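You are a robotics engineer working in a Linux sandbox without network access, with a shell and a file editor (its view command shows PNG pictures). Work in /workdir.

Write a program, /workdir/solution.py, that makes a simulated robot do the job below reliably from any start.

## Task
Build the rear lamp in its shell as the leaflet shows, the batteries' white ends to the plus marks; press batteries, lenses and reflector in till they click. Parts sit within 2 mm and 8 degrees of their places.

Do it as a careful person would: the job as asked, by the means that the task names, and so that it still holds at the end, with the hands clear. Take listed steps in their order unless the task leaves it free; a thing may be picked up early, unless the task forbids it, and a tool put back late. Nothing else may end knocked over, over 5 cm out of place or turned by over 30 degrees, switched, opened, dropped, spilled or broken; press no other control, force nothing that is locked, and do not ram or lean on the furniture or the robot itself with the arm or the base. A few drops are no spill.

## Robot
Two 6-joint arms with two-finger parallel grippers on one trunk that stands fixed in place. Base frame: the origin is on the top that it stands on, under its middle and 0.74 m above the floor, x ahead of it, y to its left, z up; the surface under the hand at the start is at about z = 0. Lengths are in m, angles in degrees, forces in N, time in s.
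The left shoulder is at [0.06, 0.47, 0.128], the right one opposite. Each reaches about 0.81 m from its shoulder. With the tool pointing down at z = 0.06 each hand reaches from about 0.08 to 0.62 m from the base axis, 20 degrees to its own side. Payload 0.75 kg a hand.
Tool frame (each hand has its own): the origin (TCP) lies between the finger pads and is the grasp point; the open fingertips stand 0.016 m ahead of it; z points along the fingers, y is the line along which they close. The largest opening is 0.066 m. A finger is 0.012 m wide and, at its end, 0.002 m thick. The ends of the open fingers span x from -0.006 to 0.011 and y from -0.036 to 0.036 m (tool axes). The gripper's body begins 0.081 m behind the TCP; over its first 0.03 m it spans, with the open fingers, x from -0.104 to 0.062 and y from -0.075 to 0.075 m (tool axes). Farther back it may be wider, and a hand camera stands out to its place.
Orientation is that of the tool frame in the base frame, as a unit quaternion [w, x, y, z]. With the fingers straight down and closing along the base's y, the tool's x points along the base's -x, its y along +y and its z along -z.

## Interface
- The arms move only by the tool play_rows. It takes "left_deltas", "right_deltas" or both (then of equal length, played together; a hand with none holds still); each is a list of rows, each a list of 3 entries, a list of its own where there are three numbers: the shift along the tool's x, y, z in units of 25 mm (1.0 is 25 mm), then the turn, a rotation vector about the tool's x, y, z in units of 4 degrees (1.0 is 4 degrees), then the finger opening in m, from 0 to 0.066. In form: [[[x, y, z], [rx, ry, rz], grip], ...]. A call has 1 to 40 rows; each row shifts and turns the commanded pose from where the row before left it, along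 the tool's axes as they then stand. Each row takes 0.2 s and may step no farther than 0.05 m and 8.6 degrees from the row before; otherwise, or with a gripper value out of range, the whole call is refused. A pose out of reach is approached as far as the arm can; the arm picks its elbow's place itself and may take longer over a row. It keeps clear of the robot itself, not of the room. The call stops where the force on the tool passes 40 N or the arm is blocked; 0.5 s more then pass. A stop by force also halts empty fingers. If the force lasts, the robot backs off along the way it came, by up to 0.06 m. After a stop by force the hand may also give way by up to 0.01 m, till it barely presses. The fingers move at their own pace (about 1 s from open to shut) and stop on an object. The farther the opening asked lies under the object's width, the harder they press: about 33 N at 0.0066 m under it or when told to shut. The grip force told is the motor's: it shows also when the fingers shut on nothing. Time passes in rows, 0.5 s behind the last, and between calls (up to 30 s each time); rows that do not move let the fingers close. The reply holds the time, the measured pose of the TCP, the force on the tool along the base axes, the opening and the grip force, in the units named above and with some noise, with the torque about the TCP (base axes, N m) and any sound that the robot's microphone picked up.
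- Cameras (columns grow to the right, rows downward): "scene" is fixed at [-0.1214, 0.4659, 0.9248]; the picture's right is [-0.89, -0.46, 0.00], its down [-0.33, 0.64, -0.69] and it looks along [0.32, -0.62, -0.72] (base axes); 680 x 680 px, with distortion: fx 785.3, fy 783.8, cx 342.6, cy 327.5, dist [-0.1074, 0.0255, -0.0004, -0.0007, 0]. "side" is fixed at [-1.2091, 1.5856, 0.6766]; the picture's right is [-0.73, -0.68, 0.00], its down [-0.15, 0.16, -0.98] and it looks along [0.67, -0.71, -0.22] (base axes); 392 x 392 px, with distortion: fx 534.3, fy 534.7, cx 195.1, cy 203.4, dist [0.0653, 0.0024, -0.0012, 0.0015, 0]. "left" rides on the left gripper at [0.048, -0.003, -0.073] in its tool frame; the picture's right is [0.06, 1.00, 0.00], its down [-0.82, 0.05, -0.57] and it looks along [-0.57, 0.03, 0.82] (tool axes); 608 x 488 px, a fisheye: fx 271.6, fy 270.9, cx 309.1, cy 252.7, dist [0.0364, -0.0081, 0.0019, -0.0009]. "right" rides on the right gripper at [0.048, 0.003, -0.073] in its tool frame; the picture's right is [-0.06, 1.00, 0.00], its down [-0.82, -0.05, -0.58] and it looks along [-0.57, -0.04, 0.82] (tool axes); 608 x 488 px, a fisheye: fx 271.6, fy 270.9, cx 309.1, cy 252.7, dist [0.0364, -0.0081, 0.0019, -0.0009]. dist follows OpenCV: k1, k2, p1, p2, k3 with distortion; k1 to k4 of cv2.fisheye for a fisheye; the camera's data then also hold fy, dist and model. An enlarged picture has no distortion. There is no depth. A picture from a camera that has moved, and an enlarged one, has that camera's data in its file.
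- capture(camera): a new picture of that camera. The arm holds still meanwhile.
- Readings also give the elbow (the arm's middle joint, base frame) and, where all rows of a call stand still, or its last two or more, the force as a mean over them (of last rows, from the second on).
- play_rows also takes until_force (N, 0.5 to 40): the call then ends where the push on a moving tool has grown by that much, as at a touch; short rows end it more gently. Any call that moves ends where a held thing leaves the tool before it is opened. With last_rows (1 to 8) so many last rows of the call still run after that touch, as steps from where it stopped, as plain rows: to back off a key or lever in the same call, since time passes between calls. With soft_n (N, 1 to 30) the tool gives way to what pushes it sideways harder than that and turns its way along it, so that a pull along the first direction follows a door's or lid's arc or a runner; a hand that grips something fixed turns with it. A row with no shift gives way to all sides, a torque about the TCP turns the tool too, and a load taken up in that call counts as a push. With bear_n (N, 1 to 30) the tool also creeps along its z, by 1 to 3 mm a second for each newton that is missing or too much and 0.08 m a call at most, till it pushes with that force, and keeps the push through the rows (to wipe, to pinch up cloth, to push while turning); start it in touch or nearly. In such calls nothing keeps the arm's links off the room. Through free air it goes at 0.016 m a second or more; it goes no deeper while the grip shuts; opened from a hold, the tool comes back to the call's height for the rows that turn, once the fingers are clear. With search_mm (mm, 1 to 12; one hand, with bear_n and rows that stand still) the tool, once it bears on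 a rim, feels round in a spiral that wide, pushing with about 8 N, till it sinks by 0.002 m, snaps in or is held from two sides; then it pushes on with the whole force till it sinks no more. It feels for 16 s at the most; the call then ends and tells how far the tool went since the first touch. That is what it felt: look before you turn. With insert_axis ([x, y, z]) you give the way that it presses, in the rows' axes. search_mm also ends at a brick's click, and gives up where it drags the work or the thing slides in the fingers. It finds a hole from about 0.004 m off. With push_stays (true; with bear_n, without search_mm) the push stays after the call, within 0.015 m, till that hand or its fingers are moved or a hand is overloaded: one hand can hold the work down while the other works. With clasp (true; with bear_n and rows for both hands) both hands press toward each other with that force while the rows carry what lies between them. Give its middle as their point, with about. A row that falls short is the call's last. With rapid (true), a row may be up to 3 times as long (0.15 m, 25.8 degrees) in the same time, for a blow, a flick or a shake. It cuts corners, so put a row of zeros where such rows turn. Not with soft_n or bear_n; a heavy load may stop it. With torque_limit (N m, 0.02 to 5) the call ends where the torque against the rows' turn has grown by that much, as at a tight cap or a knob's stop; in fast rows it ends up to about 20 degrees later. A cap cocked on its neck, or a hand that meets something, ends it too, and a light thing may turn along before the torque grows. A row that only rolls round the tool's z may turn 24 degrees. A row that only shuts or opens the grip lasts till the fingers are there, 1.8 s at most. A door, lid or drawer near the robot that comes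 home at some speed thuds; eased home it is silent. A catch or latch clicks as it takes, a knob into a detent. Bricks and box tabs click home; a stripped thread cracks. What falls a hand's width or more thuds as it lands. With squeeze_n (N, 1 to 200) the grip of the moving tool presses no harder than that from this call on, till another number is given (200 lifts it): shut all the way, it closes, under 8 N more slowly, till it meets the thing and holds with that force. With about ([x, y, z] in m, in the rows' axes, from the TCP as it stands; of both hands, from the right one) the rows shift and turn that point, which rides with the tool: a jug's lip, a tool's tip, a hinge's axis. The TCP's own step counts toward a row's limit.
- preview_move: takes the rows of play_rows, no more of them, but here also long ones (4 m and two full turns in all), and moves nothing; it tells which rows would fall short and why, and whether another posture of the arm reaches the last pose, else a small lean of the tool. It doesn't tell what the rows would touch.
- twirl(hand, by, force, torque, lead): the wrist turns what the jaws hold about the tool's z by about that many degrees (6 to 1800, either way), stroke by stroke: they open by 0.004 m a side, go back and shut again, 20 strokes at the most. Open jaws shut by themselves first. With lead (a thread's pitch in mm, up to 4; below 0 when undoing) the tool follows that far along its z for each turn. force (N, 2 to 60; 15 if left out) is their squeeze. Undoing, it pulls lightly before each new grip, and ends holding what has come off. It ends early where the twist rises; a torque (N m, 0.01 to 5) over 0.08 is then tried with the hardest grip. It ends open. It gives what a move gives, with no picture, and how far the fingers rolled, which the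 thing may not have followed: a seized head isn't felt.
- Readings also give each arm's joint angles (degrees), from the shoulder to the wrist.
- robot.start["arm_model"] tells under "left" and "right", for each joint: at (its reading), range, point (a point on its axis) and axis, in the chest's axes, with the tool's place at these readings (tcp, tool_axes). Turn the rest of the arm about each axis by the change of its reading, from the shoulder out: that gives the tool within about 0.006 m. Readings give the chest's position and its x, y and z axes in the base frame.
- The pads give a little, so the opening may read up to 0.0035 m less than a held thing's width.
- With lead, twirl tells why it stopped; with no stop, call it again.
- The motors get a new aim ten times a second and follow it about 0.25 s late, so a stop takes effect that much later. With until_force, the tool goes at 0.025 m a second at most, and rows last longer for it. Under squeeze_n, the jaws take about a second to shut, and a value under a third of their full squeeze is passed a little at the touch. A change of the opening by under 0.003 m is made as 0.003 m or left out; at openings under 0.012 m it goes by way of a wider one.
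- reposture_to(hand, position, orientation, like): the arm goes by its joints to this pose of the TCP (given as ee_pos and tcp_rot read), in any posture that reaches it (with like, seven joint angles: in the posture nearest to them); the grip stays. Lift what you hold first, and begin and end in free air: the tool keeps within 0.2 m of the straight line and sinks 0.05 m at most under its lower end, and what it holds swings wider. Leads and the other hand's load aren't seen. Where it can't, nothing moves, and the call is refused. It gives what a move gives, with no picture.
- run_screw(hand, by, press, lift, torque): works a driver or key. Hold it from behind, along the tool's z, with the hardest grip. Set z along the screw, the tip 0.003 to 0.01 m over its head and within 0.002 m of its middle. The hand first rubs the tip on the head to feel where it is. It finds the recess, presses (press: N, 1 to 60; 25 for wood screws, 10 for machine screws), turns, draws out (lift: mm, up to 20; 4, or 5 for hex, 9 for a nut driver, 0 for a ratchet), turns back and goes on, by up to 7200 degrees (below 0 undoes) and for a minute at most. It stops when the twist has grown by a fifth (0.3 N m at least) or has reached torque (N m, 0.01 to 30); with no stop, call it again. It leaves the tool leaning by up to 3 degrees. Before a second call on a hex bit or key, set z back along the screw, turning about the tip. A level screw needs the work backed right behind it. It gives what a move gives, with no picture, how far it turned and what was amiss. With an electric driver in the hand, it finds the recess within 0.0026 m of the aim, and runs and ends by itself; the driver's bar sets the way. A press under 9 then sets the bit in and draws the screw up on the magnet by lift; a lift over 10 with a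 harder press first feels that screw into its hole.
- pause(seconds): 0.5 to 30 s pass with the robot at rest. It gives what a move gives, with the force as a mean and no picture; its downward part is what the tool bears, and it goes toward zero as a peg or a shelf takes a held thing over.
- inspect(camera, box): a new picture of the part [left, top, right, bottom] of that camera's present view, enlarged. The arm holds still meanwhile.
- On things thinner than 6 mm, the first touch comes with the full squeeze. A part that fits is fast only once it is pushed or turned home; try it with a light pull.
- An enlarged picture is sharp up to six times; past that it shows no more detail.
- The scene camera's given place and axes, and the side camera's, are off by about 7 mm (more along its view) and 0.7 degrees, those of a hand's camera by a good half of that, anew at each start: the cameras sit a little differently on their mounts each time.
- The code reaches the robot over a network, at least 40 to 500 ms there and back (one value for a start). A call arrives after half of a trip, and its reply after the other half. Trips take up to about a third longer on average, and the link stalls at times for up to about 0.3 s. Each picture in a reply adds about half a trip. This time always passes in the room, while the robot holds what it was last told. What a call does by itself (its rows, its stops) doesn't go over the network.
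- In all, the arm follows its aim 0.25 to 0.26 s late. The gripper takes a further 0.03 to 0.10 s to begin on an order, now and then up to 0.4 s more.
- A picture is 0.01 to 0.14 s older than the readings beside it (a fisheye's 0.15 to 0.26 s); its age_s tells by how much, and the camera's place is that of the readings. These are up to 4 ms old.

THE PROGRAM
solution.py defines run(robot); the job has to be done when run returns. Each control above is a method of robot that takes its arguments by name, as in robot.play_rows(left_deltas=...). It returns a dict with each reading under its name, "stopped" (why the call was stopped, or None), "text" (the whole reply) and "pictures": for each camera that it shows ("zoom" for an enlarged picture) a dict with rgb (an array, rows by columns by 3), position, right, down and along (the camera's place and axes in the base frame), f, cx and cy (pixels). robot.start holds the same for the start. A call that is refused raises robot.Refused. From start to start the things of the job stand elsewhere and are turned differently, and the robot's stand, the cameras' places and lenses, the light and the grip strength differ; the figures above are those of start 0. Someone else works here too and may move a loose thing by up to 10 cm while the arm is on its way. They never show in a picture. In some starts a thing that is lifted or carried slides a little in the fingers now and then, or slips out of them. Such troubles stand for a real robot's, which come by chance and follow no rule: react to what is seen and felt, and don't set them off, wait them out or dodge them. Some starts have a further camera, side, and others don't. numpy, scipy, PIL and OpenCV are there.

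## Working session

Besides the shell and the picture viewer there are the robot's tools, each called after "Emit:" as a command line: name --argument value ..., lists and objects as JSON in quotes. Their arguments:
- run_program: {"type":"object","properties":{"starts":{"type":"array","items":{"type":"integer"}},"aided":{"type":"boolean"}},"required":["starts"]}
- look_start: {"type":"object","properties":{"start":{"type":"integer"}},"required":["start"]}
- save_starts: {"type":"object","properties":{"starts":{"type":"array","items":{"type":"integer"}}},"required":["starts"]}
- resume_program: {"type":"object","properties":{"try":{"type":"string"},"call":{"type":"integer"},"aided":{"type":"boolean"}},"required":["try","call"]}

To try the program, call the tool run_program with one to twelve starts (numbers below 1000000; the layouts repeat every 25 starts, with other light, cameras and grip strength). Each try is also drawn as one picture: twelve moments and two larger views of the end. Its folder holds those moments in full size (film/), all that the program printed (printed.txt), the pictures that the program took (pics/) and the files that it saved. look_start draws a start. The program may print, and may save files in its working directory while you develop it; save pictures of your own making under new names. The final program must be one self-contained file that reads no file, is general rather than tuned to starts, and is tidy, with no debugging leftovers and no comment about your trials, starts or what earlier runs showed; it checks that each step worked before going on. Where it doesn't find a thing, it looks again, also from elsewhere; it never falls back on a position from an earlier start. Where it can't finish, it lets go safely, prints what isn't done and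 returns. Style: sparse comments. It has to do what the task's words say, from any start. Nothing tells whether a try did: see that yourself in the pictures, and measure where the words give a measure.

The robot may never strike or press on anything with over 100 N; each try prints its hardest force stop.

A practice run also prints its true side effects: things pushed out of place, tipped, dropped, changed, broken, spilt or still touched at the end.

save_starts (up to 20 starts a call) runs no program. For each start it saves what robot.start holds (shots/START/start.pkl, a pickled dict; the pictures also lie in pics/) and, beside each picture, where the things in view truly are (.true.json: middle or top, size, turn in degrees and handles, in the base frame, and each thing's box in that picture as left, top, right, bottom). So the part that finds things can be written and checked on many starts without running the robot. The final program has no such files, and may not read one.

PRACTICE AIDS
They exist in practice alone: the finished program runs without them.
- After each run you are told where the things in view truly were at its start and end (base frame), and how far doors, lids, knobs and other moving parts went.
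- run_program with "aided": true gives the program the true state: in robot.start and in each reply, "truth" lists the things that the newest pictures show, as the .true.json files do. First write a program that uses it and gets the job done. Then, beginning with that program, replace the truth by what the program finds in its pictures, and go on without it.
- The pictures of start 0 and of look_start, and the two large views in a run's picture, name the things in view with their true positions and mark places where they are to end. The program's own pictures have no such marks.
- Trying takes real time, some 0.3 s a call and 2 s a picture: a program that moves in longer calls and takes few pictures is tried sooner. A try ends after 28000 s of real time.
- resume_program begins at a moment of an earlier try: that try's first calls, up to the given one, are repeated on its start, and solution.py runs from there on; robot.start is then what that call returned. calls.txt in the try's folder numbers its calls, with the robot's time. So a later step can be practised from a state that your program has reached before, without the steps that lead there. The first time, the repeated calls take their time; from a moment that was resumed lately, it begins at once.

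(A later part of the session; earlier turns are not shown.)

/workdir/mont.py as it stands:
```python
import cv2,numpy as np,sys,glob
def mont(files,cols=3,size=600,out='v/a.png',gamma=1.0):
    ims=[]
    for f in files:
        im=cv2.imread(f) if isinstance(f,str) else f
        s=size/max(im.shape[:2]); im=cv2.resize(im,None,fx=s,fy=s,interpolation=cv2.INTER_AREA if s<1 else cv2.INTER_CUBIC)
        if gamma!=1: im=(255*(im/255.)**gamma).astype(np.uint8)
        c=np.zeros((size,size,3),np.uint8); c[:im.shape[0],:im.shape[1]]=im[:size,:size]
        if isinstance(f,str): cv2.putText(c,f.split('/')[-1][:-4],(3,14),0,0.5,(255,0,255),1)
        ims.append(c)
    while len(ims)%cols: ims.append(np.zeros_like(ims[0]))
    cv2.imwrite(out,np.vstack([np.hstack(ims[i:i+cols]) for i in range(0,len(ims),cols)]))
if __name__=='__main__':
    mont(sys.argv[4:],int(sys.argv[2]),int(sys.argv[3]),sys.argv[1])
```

View /workdir/v/a.png

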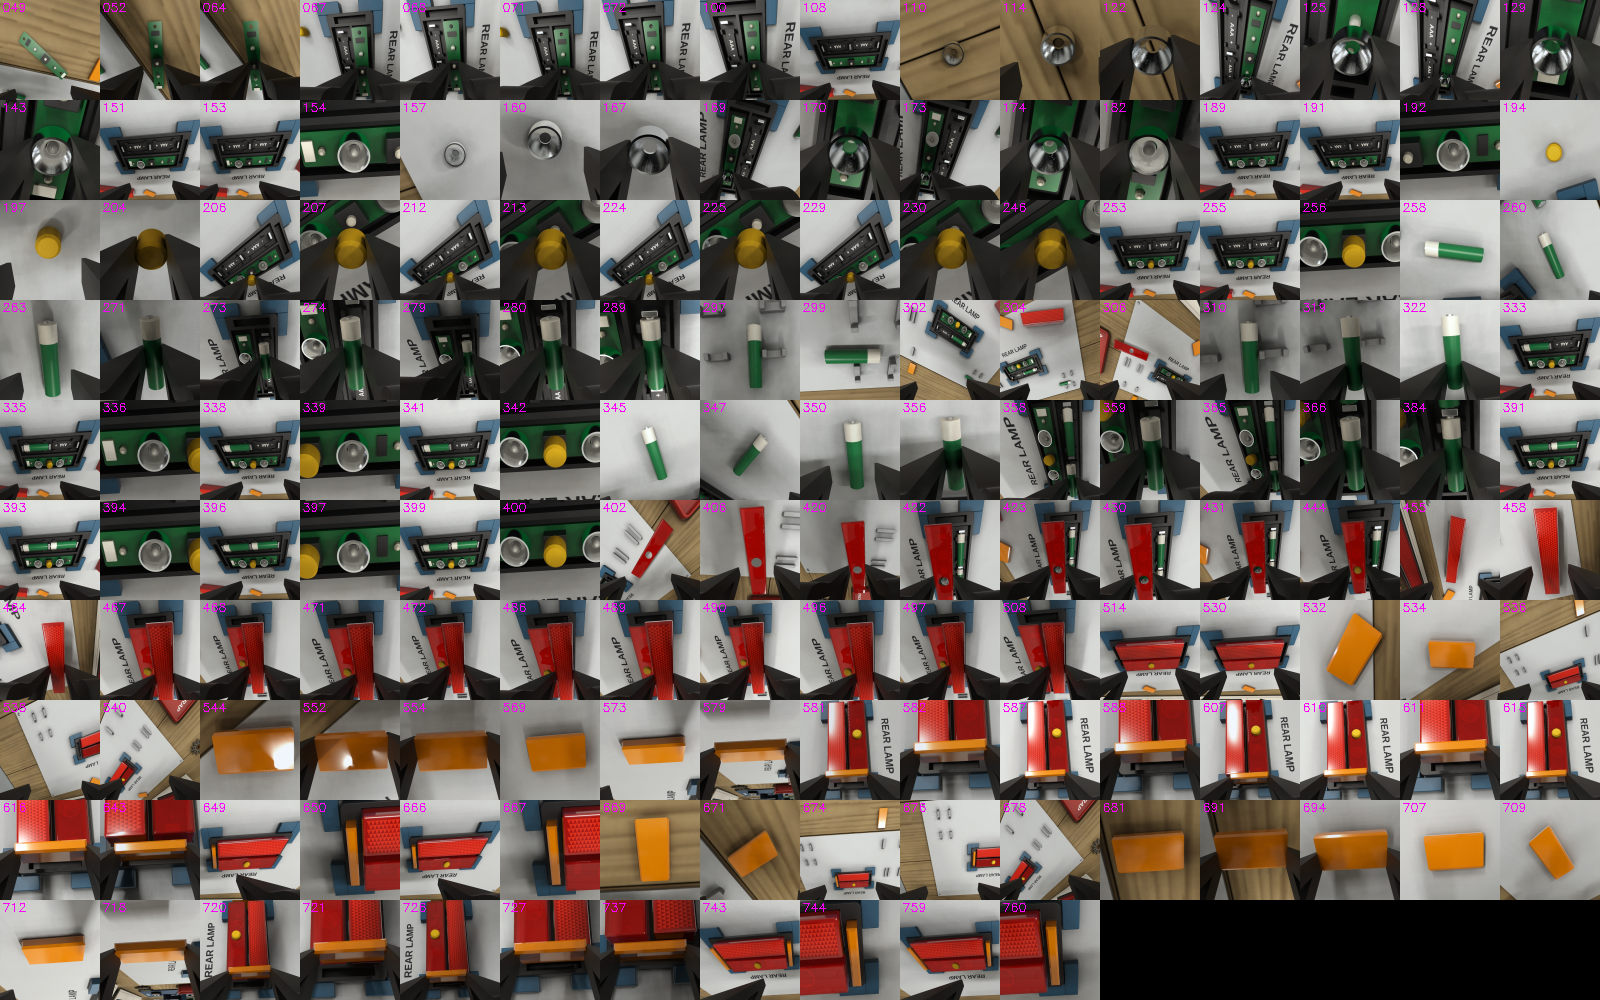

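Emit:
run_program --starts '[221,225,226,228,231,232]'

```text
start 221: the program ran to its end; ended at 854 s after 531 calls; force stops 0; side effects: none; picture: runs/069_start221/film.png
truly, at the start (base frame, m): circuit board middle [0.189, -0.139, 0.016], turned -113.0 degrees; mirror cup middle [0.224, -0.272, 0.009], turned -11.0 degrees; mirror cup middle [0.109, -0.123, 0.005], turned 161.0 degrees; lamp button middle [0.356, -0.254, 0.01], turned -9.0 degrees; battery middle [0.18, -0.285, 0.009], turned -111.0 degrees; side lens middle [0.363, -0.217, 0.007], turned -92.0 degrees; battery middle [0.263, -0.397, 0.009], turned -71.0 degrees; side lens middle [0.37, -0.151, 0.007], turned 130.0 degrees; lamp lens middle [0.359, -0.071, 0.015], turned 26.0 degrees; reflector middle [0.338, -0.454, 0.015], turned 55.0 degrees; leaflet middle [0.544, -0.281, 0.133], turned -90.0 degrees; lamp shell middle [0.28, -0.26, 0.012], turned -90.0 degrees; new jockey wheel middle [0.188, 0.305, 0.015], turned -90.0 degrees; leaflet middle [0.579, 0.2, 0.133], turned -90.0 degrees; cage plate middle [0.39, 0.172, 0.014], turned -90.0 degrees; new jockey wheel middle [0.188, 0.22, 0.015], turned -90.0 degrees
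truly, at the end (base frame, m): circuit board middle [0.294, -0.261, 0.018], turned -90.0 degrees; lamp button middle [0.294, -0.261, 0.027], turned -23.0 degrees; battery middle [0.267, -0.236, 0.016], turned -90.0 degrees; side lens middle [0.28, -0.199, 0.018], turned 90.0 degrees; side lens middle [0.28, -0.322, 0.018], turned -90.0 degrees; lamp lens middle [0.294, -0.26, 0.018], turned 90.0 degrees; reflector middle [0.267, -0.26, 0.018], turned 90.0 degrees; lamp shell middle [0.28, -0.26, 0.012], turned -90.0 degrees; leaflet middle [0.544, -0.281, 0.133], turned -90.0 degrees; new jockey wheel middle [0.188, 0.305, 0.015], turned -90.0 degrees; leaflet middle [0.579, 0.2, 0.133], turned -90.0 degrees; cage plate middle [0.39, 0.172, 0.014], turned -90.0 degrees; new jockey wheel middle [0.188, 0.22, 0.015], turned -90.0 degrees; sixteen-tooth cog middle [0.118, 0.66, 0.021], turned -90.0 degrees; worn jockey wheel middle [0.42, 0.003, 0.003], turned -90.0 degrees; scrap tray middle [0.245, 0.032, 0.011], turned -90.0 degrees
The rear lamp is built.

start 225: the program ran to its end; ended at 967 s after 593 calls; force stops 0; side effects: none; picture: runs/069_start225/film.png
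truly, at the start (base frame, m): circuit board middle [0.253, -0.012, 0.013], turned -26.0 degrees; mirror cup middle [0.438, -0.322, 0.009], turned 26.0 degrees; mirror cup middle [0.179, -0.326, 0.005], turned 88.0 degrees; lamp button middle [0.076, -0.182, 0.006], turned -29.0 degrees; battery middle [0.219, -0.313, 0.009], turned -84.0 degrees; side lens middle [0.474, -0.04, 0.006], turned 0.0 degrees; battery middle [0.353, -0.329, 0.009], turned -89.0 degrees; side lens middle [0.297, -0.357, 0.007], turned -84.0 degrees; lamp lens middle [0.385, -0.08, 0.015], turned -17.0 degrees; reflector middle [0.146, -0.24, 0.011], turned -67.0 degrees; new jockey wheel middle [0.238, 0.355, 0.015], turned -90.0 degrees; lamp shell middle [0.33, -0.21, 0.012], turned -90.0 degrees; cage plate middle [0.44, 0.222, 0.014], turned -90.0 degrees; new jockey wheel middle [0.238, 0.27, 0.015], turned -90.0 degrees; leaflet middle [0.629, 0.25, 0.133], turned -90.0 degrees; folded orange t-shirt middle [0.122, -0.713, 0.052], turned -180.0 degrees
truly, at the end (base frame, m): circuit board middle [0.344, -0.21, 0.018], turned -90.0 degrees; mirror cup middle [0.344, -0.188, 0.019], turned 84.0 degrees; mirror cup middle [0.344, -0.232, 0.019], turned 135.0 degrees; lamp button middle [0.344, -0.21, 0.027], turned 120.0 degrees; battery middle [0.317, -0.235, 0.016], turned -89.0 degrees; side lens middle [0.33, -0.272, 0.018], turned -90.0 degrees; battery middle [0.317, -0.186, 0.017], turned -90.0 degrees; side lens middle [0.33, -0.149, 0.018], turned 90.0 degrees; lamp lens middle [0.344, -0.21, 0.018], turned -90.0 degrees; reflector middle [0.317, -0.21, 0.018], turned -90.0 degrees; lamp shell middle [0.33, -0.21, 0.012], turned -90.0 degrees; new jockey wheel middle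 [0.238, 0.355, 0.015], turned -90.0 degrees; leaflet middle [0.619, -0.235, 0.133], turned -94.0 degrees; cage plate middle [0.44, 0.222, 0.014], turned -90.0 degrees; new jockey wheel middle [0.238, 0.27, 0.015], turned -90.0 degrees; leaflet middle [0.629, 0.25, 0.133], turned -90.0 degrees
Trying again: the battery has gone.
The rear lamp is built.

start 226: the program ran to its end; ended at 994 s after 527 calls; force stops 0; side effects: none; picture: runs/069_start226/film.png
truly, at the start (base frame, m): circuit board middle [0.19, -0.066, 0.01], turned -119.0 degrees; mirror cup middle [0.458, -0.4, 0.009], turned 3.0 degrees; mirror cup middle [0.389, -0.328, 0.009], turned 46.0 degrees; lamp button middle [0.367, -0.384, 0.01], turned 140.0 degrees; battery middle [0.334, -0.344, 0.009], turned -82.0 degrees; side lens middle [0.36, 0.001, 0.006], turned 90.0 degrees; battery middle [0.249, -0.269, 0.009], turned -81.0 degrees; side lens middle [0.264, -0.064, 0.007], turned 0.0 degrees; lamp lens middle [0.19, -0.161, 0.015], turned -168.0 degrees; reflector middle [0.301, -0.459, 0.013], turned 100.0 degrees; lamp shell middle [0.33, -0.21, 0.012], turned -90.0 degrees; new jockey wheel middle [0.238, 0.355, 0.015], turned -90.0 degrees; cage plate middle [0.44, 0.222, 0.014], turned -90.0 degrees; new jockey wheel middle [0.238, 0.27, 0.015], turned -90.0 degrees; leaflet middle [0.614, -0.245, 0.133], turned -95.0 degrees; leaflet middle [0.629, 0.25, 0.133], turned -90.0 degrees
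truly, at the end (base frame, m): circuit board middle [0.344, -0.21, 0.018], turned -90.0 degrees; mirror cup middle [0.344, -0.232, 0.019], turned 99.0 degrees; mirror cup middle [0.344, -0.188, 0.019], turned 30.0 degrees; lamp button middle [0.344, -0.21, 0.027], turned 50.0 degrees; battery middle [0.317, -0.185, 0.017], turned -90.0 degrees; side lens middle [0.331, -0.148, 0.018], turned 90.0 degrees; battery middle [0.317, -0.234, 0.016], turned -90.0 degrees; side lens middle [0.331, -0.271, 0.018], turned -90.0 degrees; lamp lens middle [0.344, -0.209, 0.018], turned -90.0 degrees; reflector middle [0.317, -0.209, 0.018], turned 90.0 degrees; lamp shell middle [0.331, -0.209, 0.012], turned -90.0 degrees; new jockey wheel middle [0.238, 0.355, 0.015], turned -90.0 degrees; leaflet middle [0.614, -0.245, 0.133], turned -95.0 degrees; cage plate middle [0.44, 0.222, 0.014], turned -90.0 degrees; new jockey wheel middle [0.238, 0.27, 0.015], turned -90.0 degrees; leaflet middle [0.629, 0.25, 0.133], turned -90.0 degrees
Trying again: something is in the way of the fingers.
The rear lamp is built.

start 228: the program ran to its end; ended at 1204 s after 655 calls; force stops 0; side effects: none; picture: runs/069_start228/film.png
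truly, at the start (base frame, m): circuit board middle [0.217, -0.177, 0.01], turned 11.0 degrees; mirror cup middle [0.272, -0.503, 0.005], turned -94.0 degrees; mirror cup middle [0.14, -0.242, 0.005], turned 171.0 degrees; lamp button middle [0.176, -0.027, 0.006], turned 91.0 degrees; battery middle [0.218, -0.355, 0.014], turned -90.0 degrees; side lens middle [0.096, -0.131, 0.003], turned -174.0 degrees; battery middle [0.257, -0.247, 0.009], turned -119.0 degrees; side lens middle [0.245, -0.119, 0.007], turned -3.0 degrees; lamp lens middle [0.431, 0.021, 0.016], turned -139.0 degrees; reflector middle [0.38, -0.41, 0.015], turned -63.0 degrees; scrap tray middle [0.295, 0.082, 0.011], turned -90.0 degrees; thumb nut middle [0.277, 0.188, 0.013], turned -90.0 degrees; worn jockey wheel middle [0.47, 0.053, 0.003], turned -90.0 degrees; thumb nut middle [0.222, 0.188, 0.013], turned -90.0 degrees; lamp shell middle [0.33, -0.21, 0.012], turned -90.0 degrees; worn jockey wheel middle [0.47, 0.115, 0.003], turned -90.0 degrees
truly, at the end (base frame, m): circuit board middle [0.344, -0.211, 0.018], turned -90.0 degrees; mirror cup middle [0.344, -0.189, 0.019], turned 12.0 degrees; mirror cup middle [0.344, -0.233, 0.019], turned -174.0 degrees; lamp button middle [0.344, -0.211, 0.027], turned 138.0 degrees; battery middle [0.317, -0.186, 0.017], turned -90.0 degrees; side lens middle [0.331, -0.149, 0.018], turned 90.0 degrees; battery middle [0.317, -0.235, 0.016], turned -90.0 degrees; side lens middle [0.331, -0.272, 0.018], turned -90.0 degrees; lamp lens middle [0.344, -0.21, 0.018], turned 90.0 degrees; reflector middle [0.317, -0.21, 0.018], turned -90.0 degrees; new jockey wheel middle [0.238, 0.355, 0.015], turned -90.0 degrees; lamp shell middle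 [0.331, -0.21, 0.012], turned -90.0 degrees; new jockey wheel middle [0.238, 0.27, 0.015], turned -90.0 degrees; thumb nut middle [0.277, 0.188, 0.013], turned -90.0 degrees; thumb nut middle [0.222, 0.188, 0.013], turned -90.0 degrees; cage plate middle [0.44, 0.222, 0.014], turned -90.0 degrees
The rear lamp is built.

start 231: the program ran to its end; ended at 657 s after 421 calls; force stops 0; side effects: none; picture: runs/069_start231/film.png
truly, at the start (base frame, m): circuit board middle [0.205, -0.034, 0.01], turned 38.0 degrees; mirror cup middle [0.391, -0.229, 0.009], turned -144.0 degrees; mirror cup middle [0.122, -0.089, 0.005], turned 42.0 degrees; lamp button middle [0.245, -0.325, 0.01], turned -89.0 degrees; battery middle [0.219, -0.364, 0.014], turned -90.0 degrees; side lens middle [0.259, -0.256, 0.007], turned 61.0 degrees; battery middle [0.315, -0.363, 0.009], turned -113.0 degrees; side lens middle [0.261, -0.187, 0.007], turned 42.0 degrees; lamp lens middle [0.419, -0.131, 0.015], turned -95.0 degrees; reflector middle [0.051, -0.275, 0.011], turned 97.0 degrees; new jockey wheel middle [0.238, 0.355, 0.015], turned -90.0 degrees; cage plate middle [0.44, 0.222, 0.014], turned -90.0 degrees; new jockey wheel middle [0.238, 0.27, 0.015], turned -90.0 degrees; leaflet middle [0.586, -0.268, 0.133], turned -89.0 degrees; leaflet middle [0.629, 0.25, 0.133], turned -90.0 degrees; lamp shell middle [0.33, -0.21, 0.012], turned -90.0 degrees
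truly, at the end (base frame, m): circuit board middle [0.344, -0.209, 0.02], turned -89.0 degrees; mirror cup middle [0.344, -0.187, 0.02], turned -172.0 degrees; mirror cup middle [0.345, -0.231, 0.02], turned 132.0 degrees; lamp button middle [0.346, -0.209, 0.028], turned -164.0 degrees; battery middle [0.317, -0.185, 0.022], turned -89.0 degrees; side lens middle [0.259, -0.256, 0.007], turned 61.0 degrees; battery middle [0.317, -0.234, 0.021], turned -90.0 degrees; side lens middle [0.258, -0.11, 0.007], turned 46.0 degrees; lamp lens middle [0.345, -0.21, 0.02], turned -89.0 degrees; reflector middle [0.317, -0.21, 0.024], turned -90.0 degrees; lamp shell middle [0.33, -0.21, 0.015], turned -89.0 degrees; new jockey wheel middle [0.238, 0.355, 0.015], turned -90.0 degrees; leaflet middle [0.586, -0.268, 0.133], turned -89.0 degrees; cage plate middle [0.44, 0.222, 0.014], turned -90.0 degrees; new jockey wheel middle [0.238, 0.27, 0.015], turned -90.0 degrees; leaflet middle [0.629, 0.25, 0.133], turned -90.0 degrees
Trying again: the shell is not to be seen.
Trying again: the shell is not to be seen.
Trying again: the shell is not to be seen.
Trying again: the shell is not to be seen.
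Trying again: the shell is not to be seen.
Trying again: the shell is not to be seen.
Trying again: the shell is not to be seen.
Trying again: the shell is not to be seen.
Trying again: the shell is not to be seen.
Trying again: the shell is not to be seen.
Stopped: the reflector cannot be fitted. Not fitted: reflector, side lens, side lens.

start 232: the program ran to its end; ended at 798 s after 472 calls; force stops 0; side effects: none; picture: runs/069_start232/film.png
truly, at the start (base frame, m): circuit board middle [0.387, -0.064, 0.01], turned -7.0 degrees; mirror cup middle [0.38, -0.106, 0.009], turned 36.0 degrees; mirror cup middle [0.348, -0.389, 0.009], turned 172.0 degrees; lamp button middle [0.399, -0.14, 0.01], turned 58.0 degrees; battery middle [0.218, -0.355, 0.014], turned -90.0 degrees; side lens middle [0.369, -0.332, 0.007], turned 118.0 degrees; battery middle [0.25, -0.243, 0.009], turned -55.0 degrees; side lens middle [0.202, -0.157, 0.007], turned -151.0 degrees; lamp lens middle [0.078, -0.189, 0.011], turned 107.0 degrees; reflector middle [0.44, -0.24, 0.015], turned 52.0 degrees; new jockey wheel middle [0.238, 0.355, 0.015], turned -90.0 degrees; cage plate middle [0.44, 0.222, 0.014], turned -90.0 degrees; new jockey wheel middle [0.238, 0.27, 0.015], turned -90.0 degrees; leaflet middle [0.629, 0.25, 0.133], turned -90.0 degrees; thumb nut middle [0.277, 0.188, 0.013], turned -90.0 degrees; sixteen-tooth cog middle [0.168, 0.71, 0.021], turned -90.0 degrees
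truly, at the end (base frame, m): circuit board middle [0.344, -0.209, 0.018], turned -90.0 degrees; lamp button middle [0.344, -0.209, 0.027], turned 134.0 degrees; side lens middle [0.331, -0.271, 0.018], turned -90.0 degrees; side lens middle [0.33, -0.148, 0.018], turned 90.0 degrees; lamp lens middle [0.344, -0.209, 0.018], turned 90.0 degrees; reflector middle [0.317, -0.209, 0.018], turned 90.0 degrees; lamp shell middle [0.33, -0.209, 0.012], turned -90.0 degrees; new jockey wheel middle [0.238, 0.355, 0.015], turned -90.0 degrees; cage plate middle [0.44, 0.222, 0.014], turned -90.0 degrees; new jockey wheel middle [0.238, 0.27, 0.015], turned -90.0 degrees; leaflet middle [0.629, 0.25, 0.133], turned -90.0 degrees; thumb nut middle [0.277, 0.188, 0.013], turned -90.0 degrees; leaflet middle [0.633, -0.221, 0.133], turned -89.0 degrees; sixteen-tooth cog middle [0.168, 0.71, 0.021], turned -90.0 degrees; thumb nut middle [0.222, 0.188, 0.013], turned -90.0 degrees; worn jockey wheel middle [0.47, 0.115, 0.003], turned -90.0 degrees
The rear lamp is built.
```

```bash
cd /workdir; D=runs/069_start231; ls $D/pics | grep zoom.png | sort -n | tail -32 | tr '\n' ' '; echo; awk '$1>=335 && $1<=392 {printf "%s %s %s; ", $1,$2,substr($4,1,4)}' $D/calls.txt; python3 mont.py v/a.png 4 400 $(ls $D/pics/*zoom.png | sort -t/ -k4 -n | tail -22 | head -12)
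```

```text
298_zoom.png 325_zoom.png 327_zoom.png 328_zoom.png 330_zoom.png 331_zoom.png 333_zoom.png 334_zoom.png 336_zoom.png 339_zoom.png 345_zoom.png 347_zoom.png 348_zoom.png 366_zoom.png 375_zoom.png 379_zoom.png 386_zoom.png 388_zoom.png 389_zoom.png 394_zoom.png 395_zoom.png 407_zoom.png 413_zoom.png 419_zoom.png 424_zoom.png 429_zoom.png 434_zoom.png 439_zoom.png 444_zoom.png 450_zoom.png 455_zoom.png 460_zoom.png 
335 539.6 play; 336 539.7 insp; 337 541.7 play; 338 543.1 play; 339 544.7 play; 340 547.1 play; 341 548.5 play; 342 550.5 play; 343 550.5 insp; 344 558.1 play; 345 558.2 insp; 346 558.4 insp; 347 560.7 play; 348 562.5 play; 349 564.2 play; 350 565.8 play; 351 565.9 insp; 352 566.1 insp; 353 568.2 play; 354 570.0 play; 355 571.8 play; 356 573.6 play; 357 575.4 play; 358 577.2 play; 359 579.0 play; 360 580.8 play; 361 582.5 play; 362 584.3 play; 363 584.4 insp; 364 586.4 play; 365 587.5 play; 366 589.5 play; 367 591.1 play; 368 595.4 play; 369 595.5 insp; 370 597.4 play; 371 598.5 play; 372 599.7 play; 373 601.0 play; 374 601.1 insp; 375 603.0 play; 376 604.2 play; 377 605.3 play; 378 606.6 play; 379 606.7 insp; 380 608.6 play; 381 609.7 play; 382 610.9 play; 383 612.2 play; 384 612.3 insp; 385 614.1 play; 386 615.3 play; 387 616.5 play; 388 617.8 play; 389 617.9 insp; 390 619.7 play; 391 620.9 play; 392 622.1 play; 
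```

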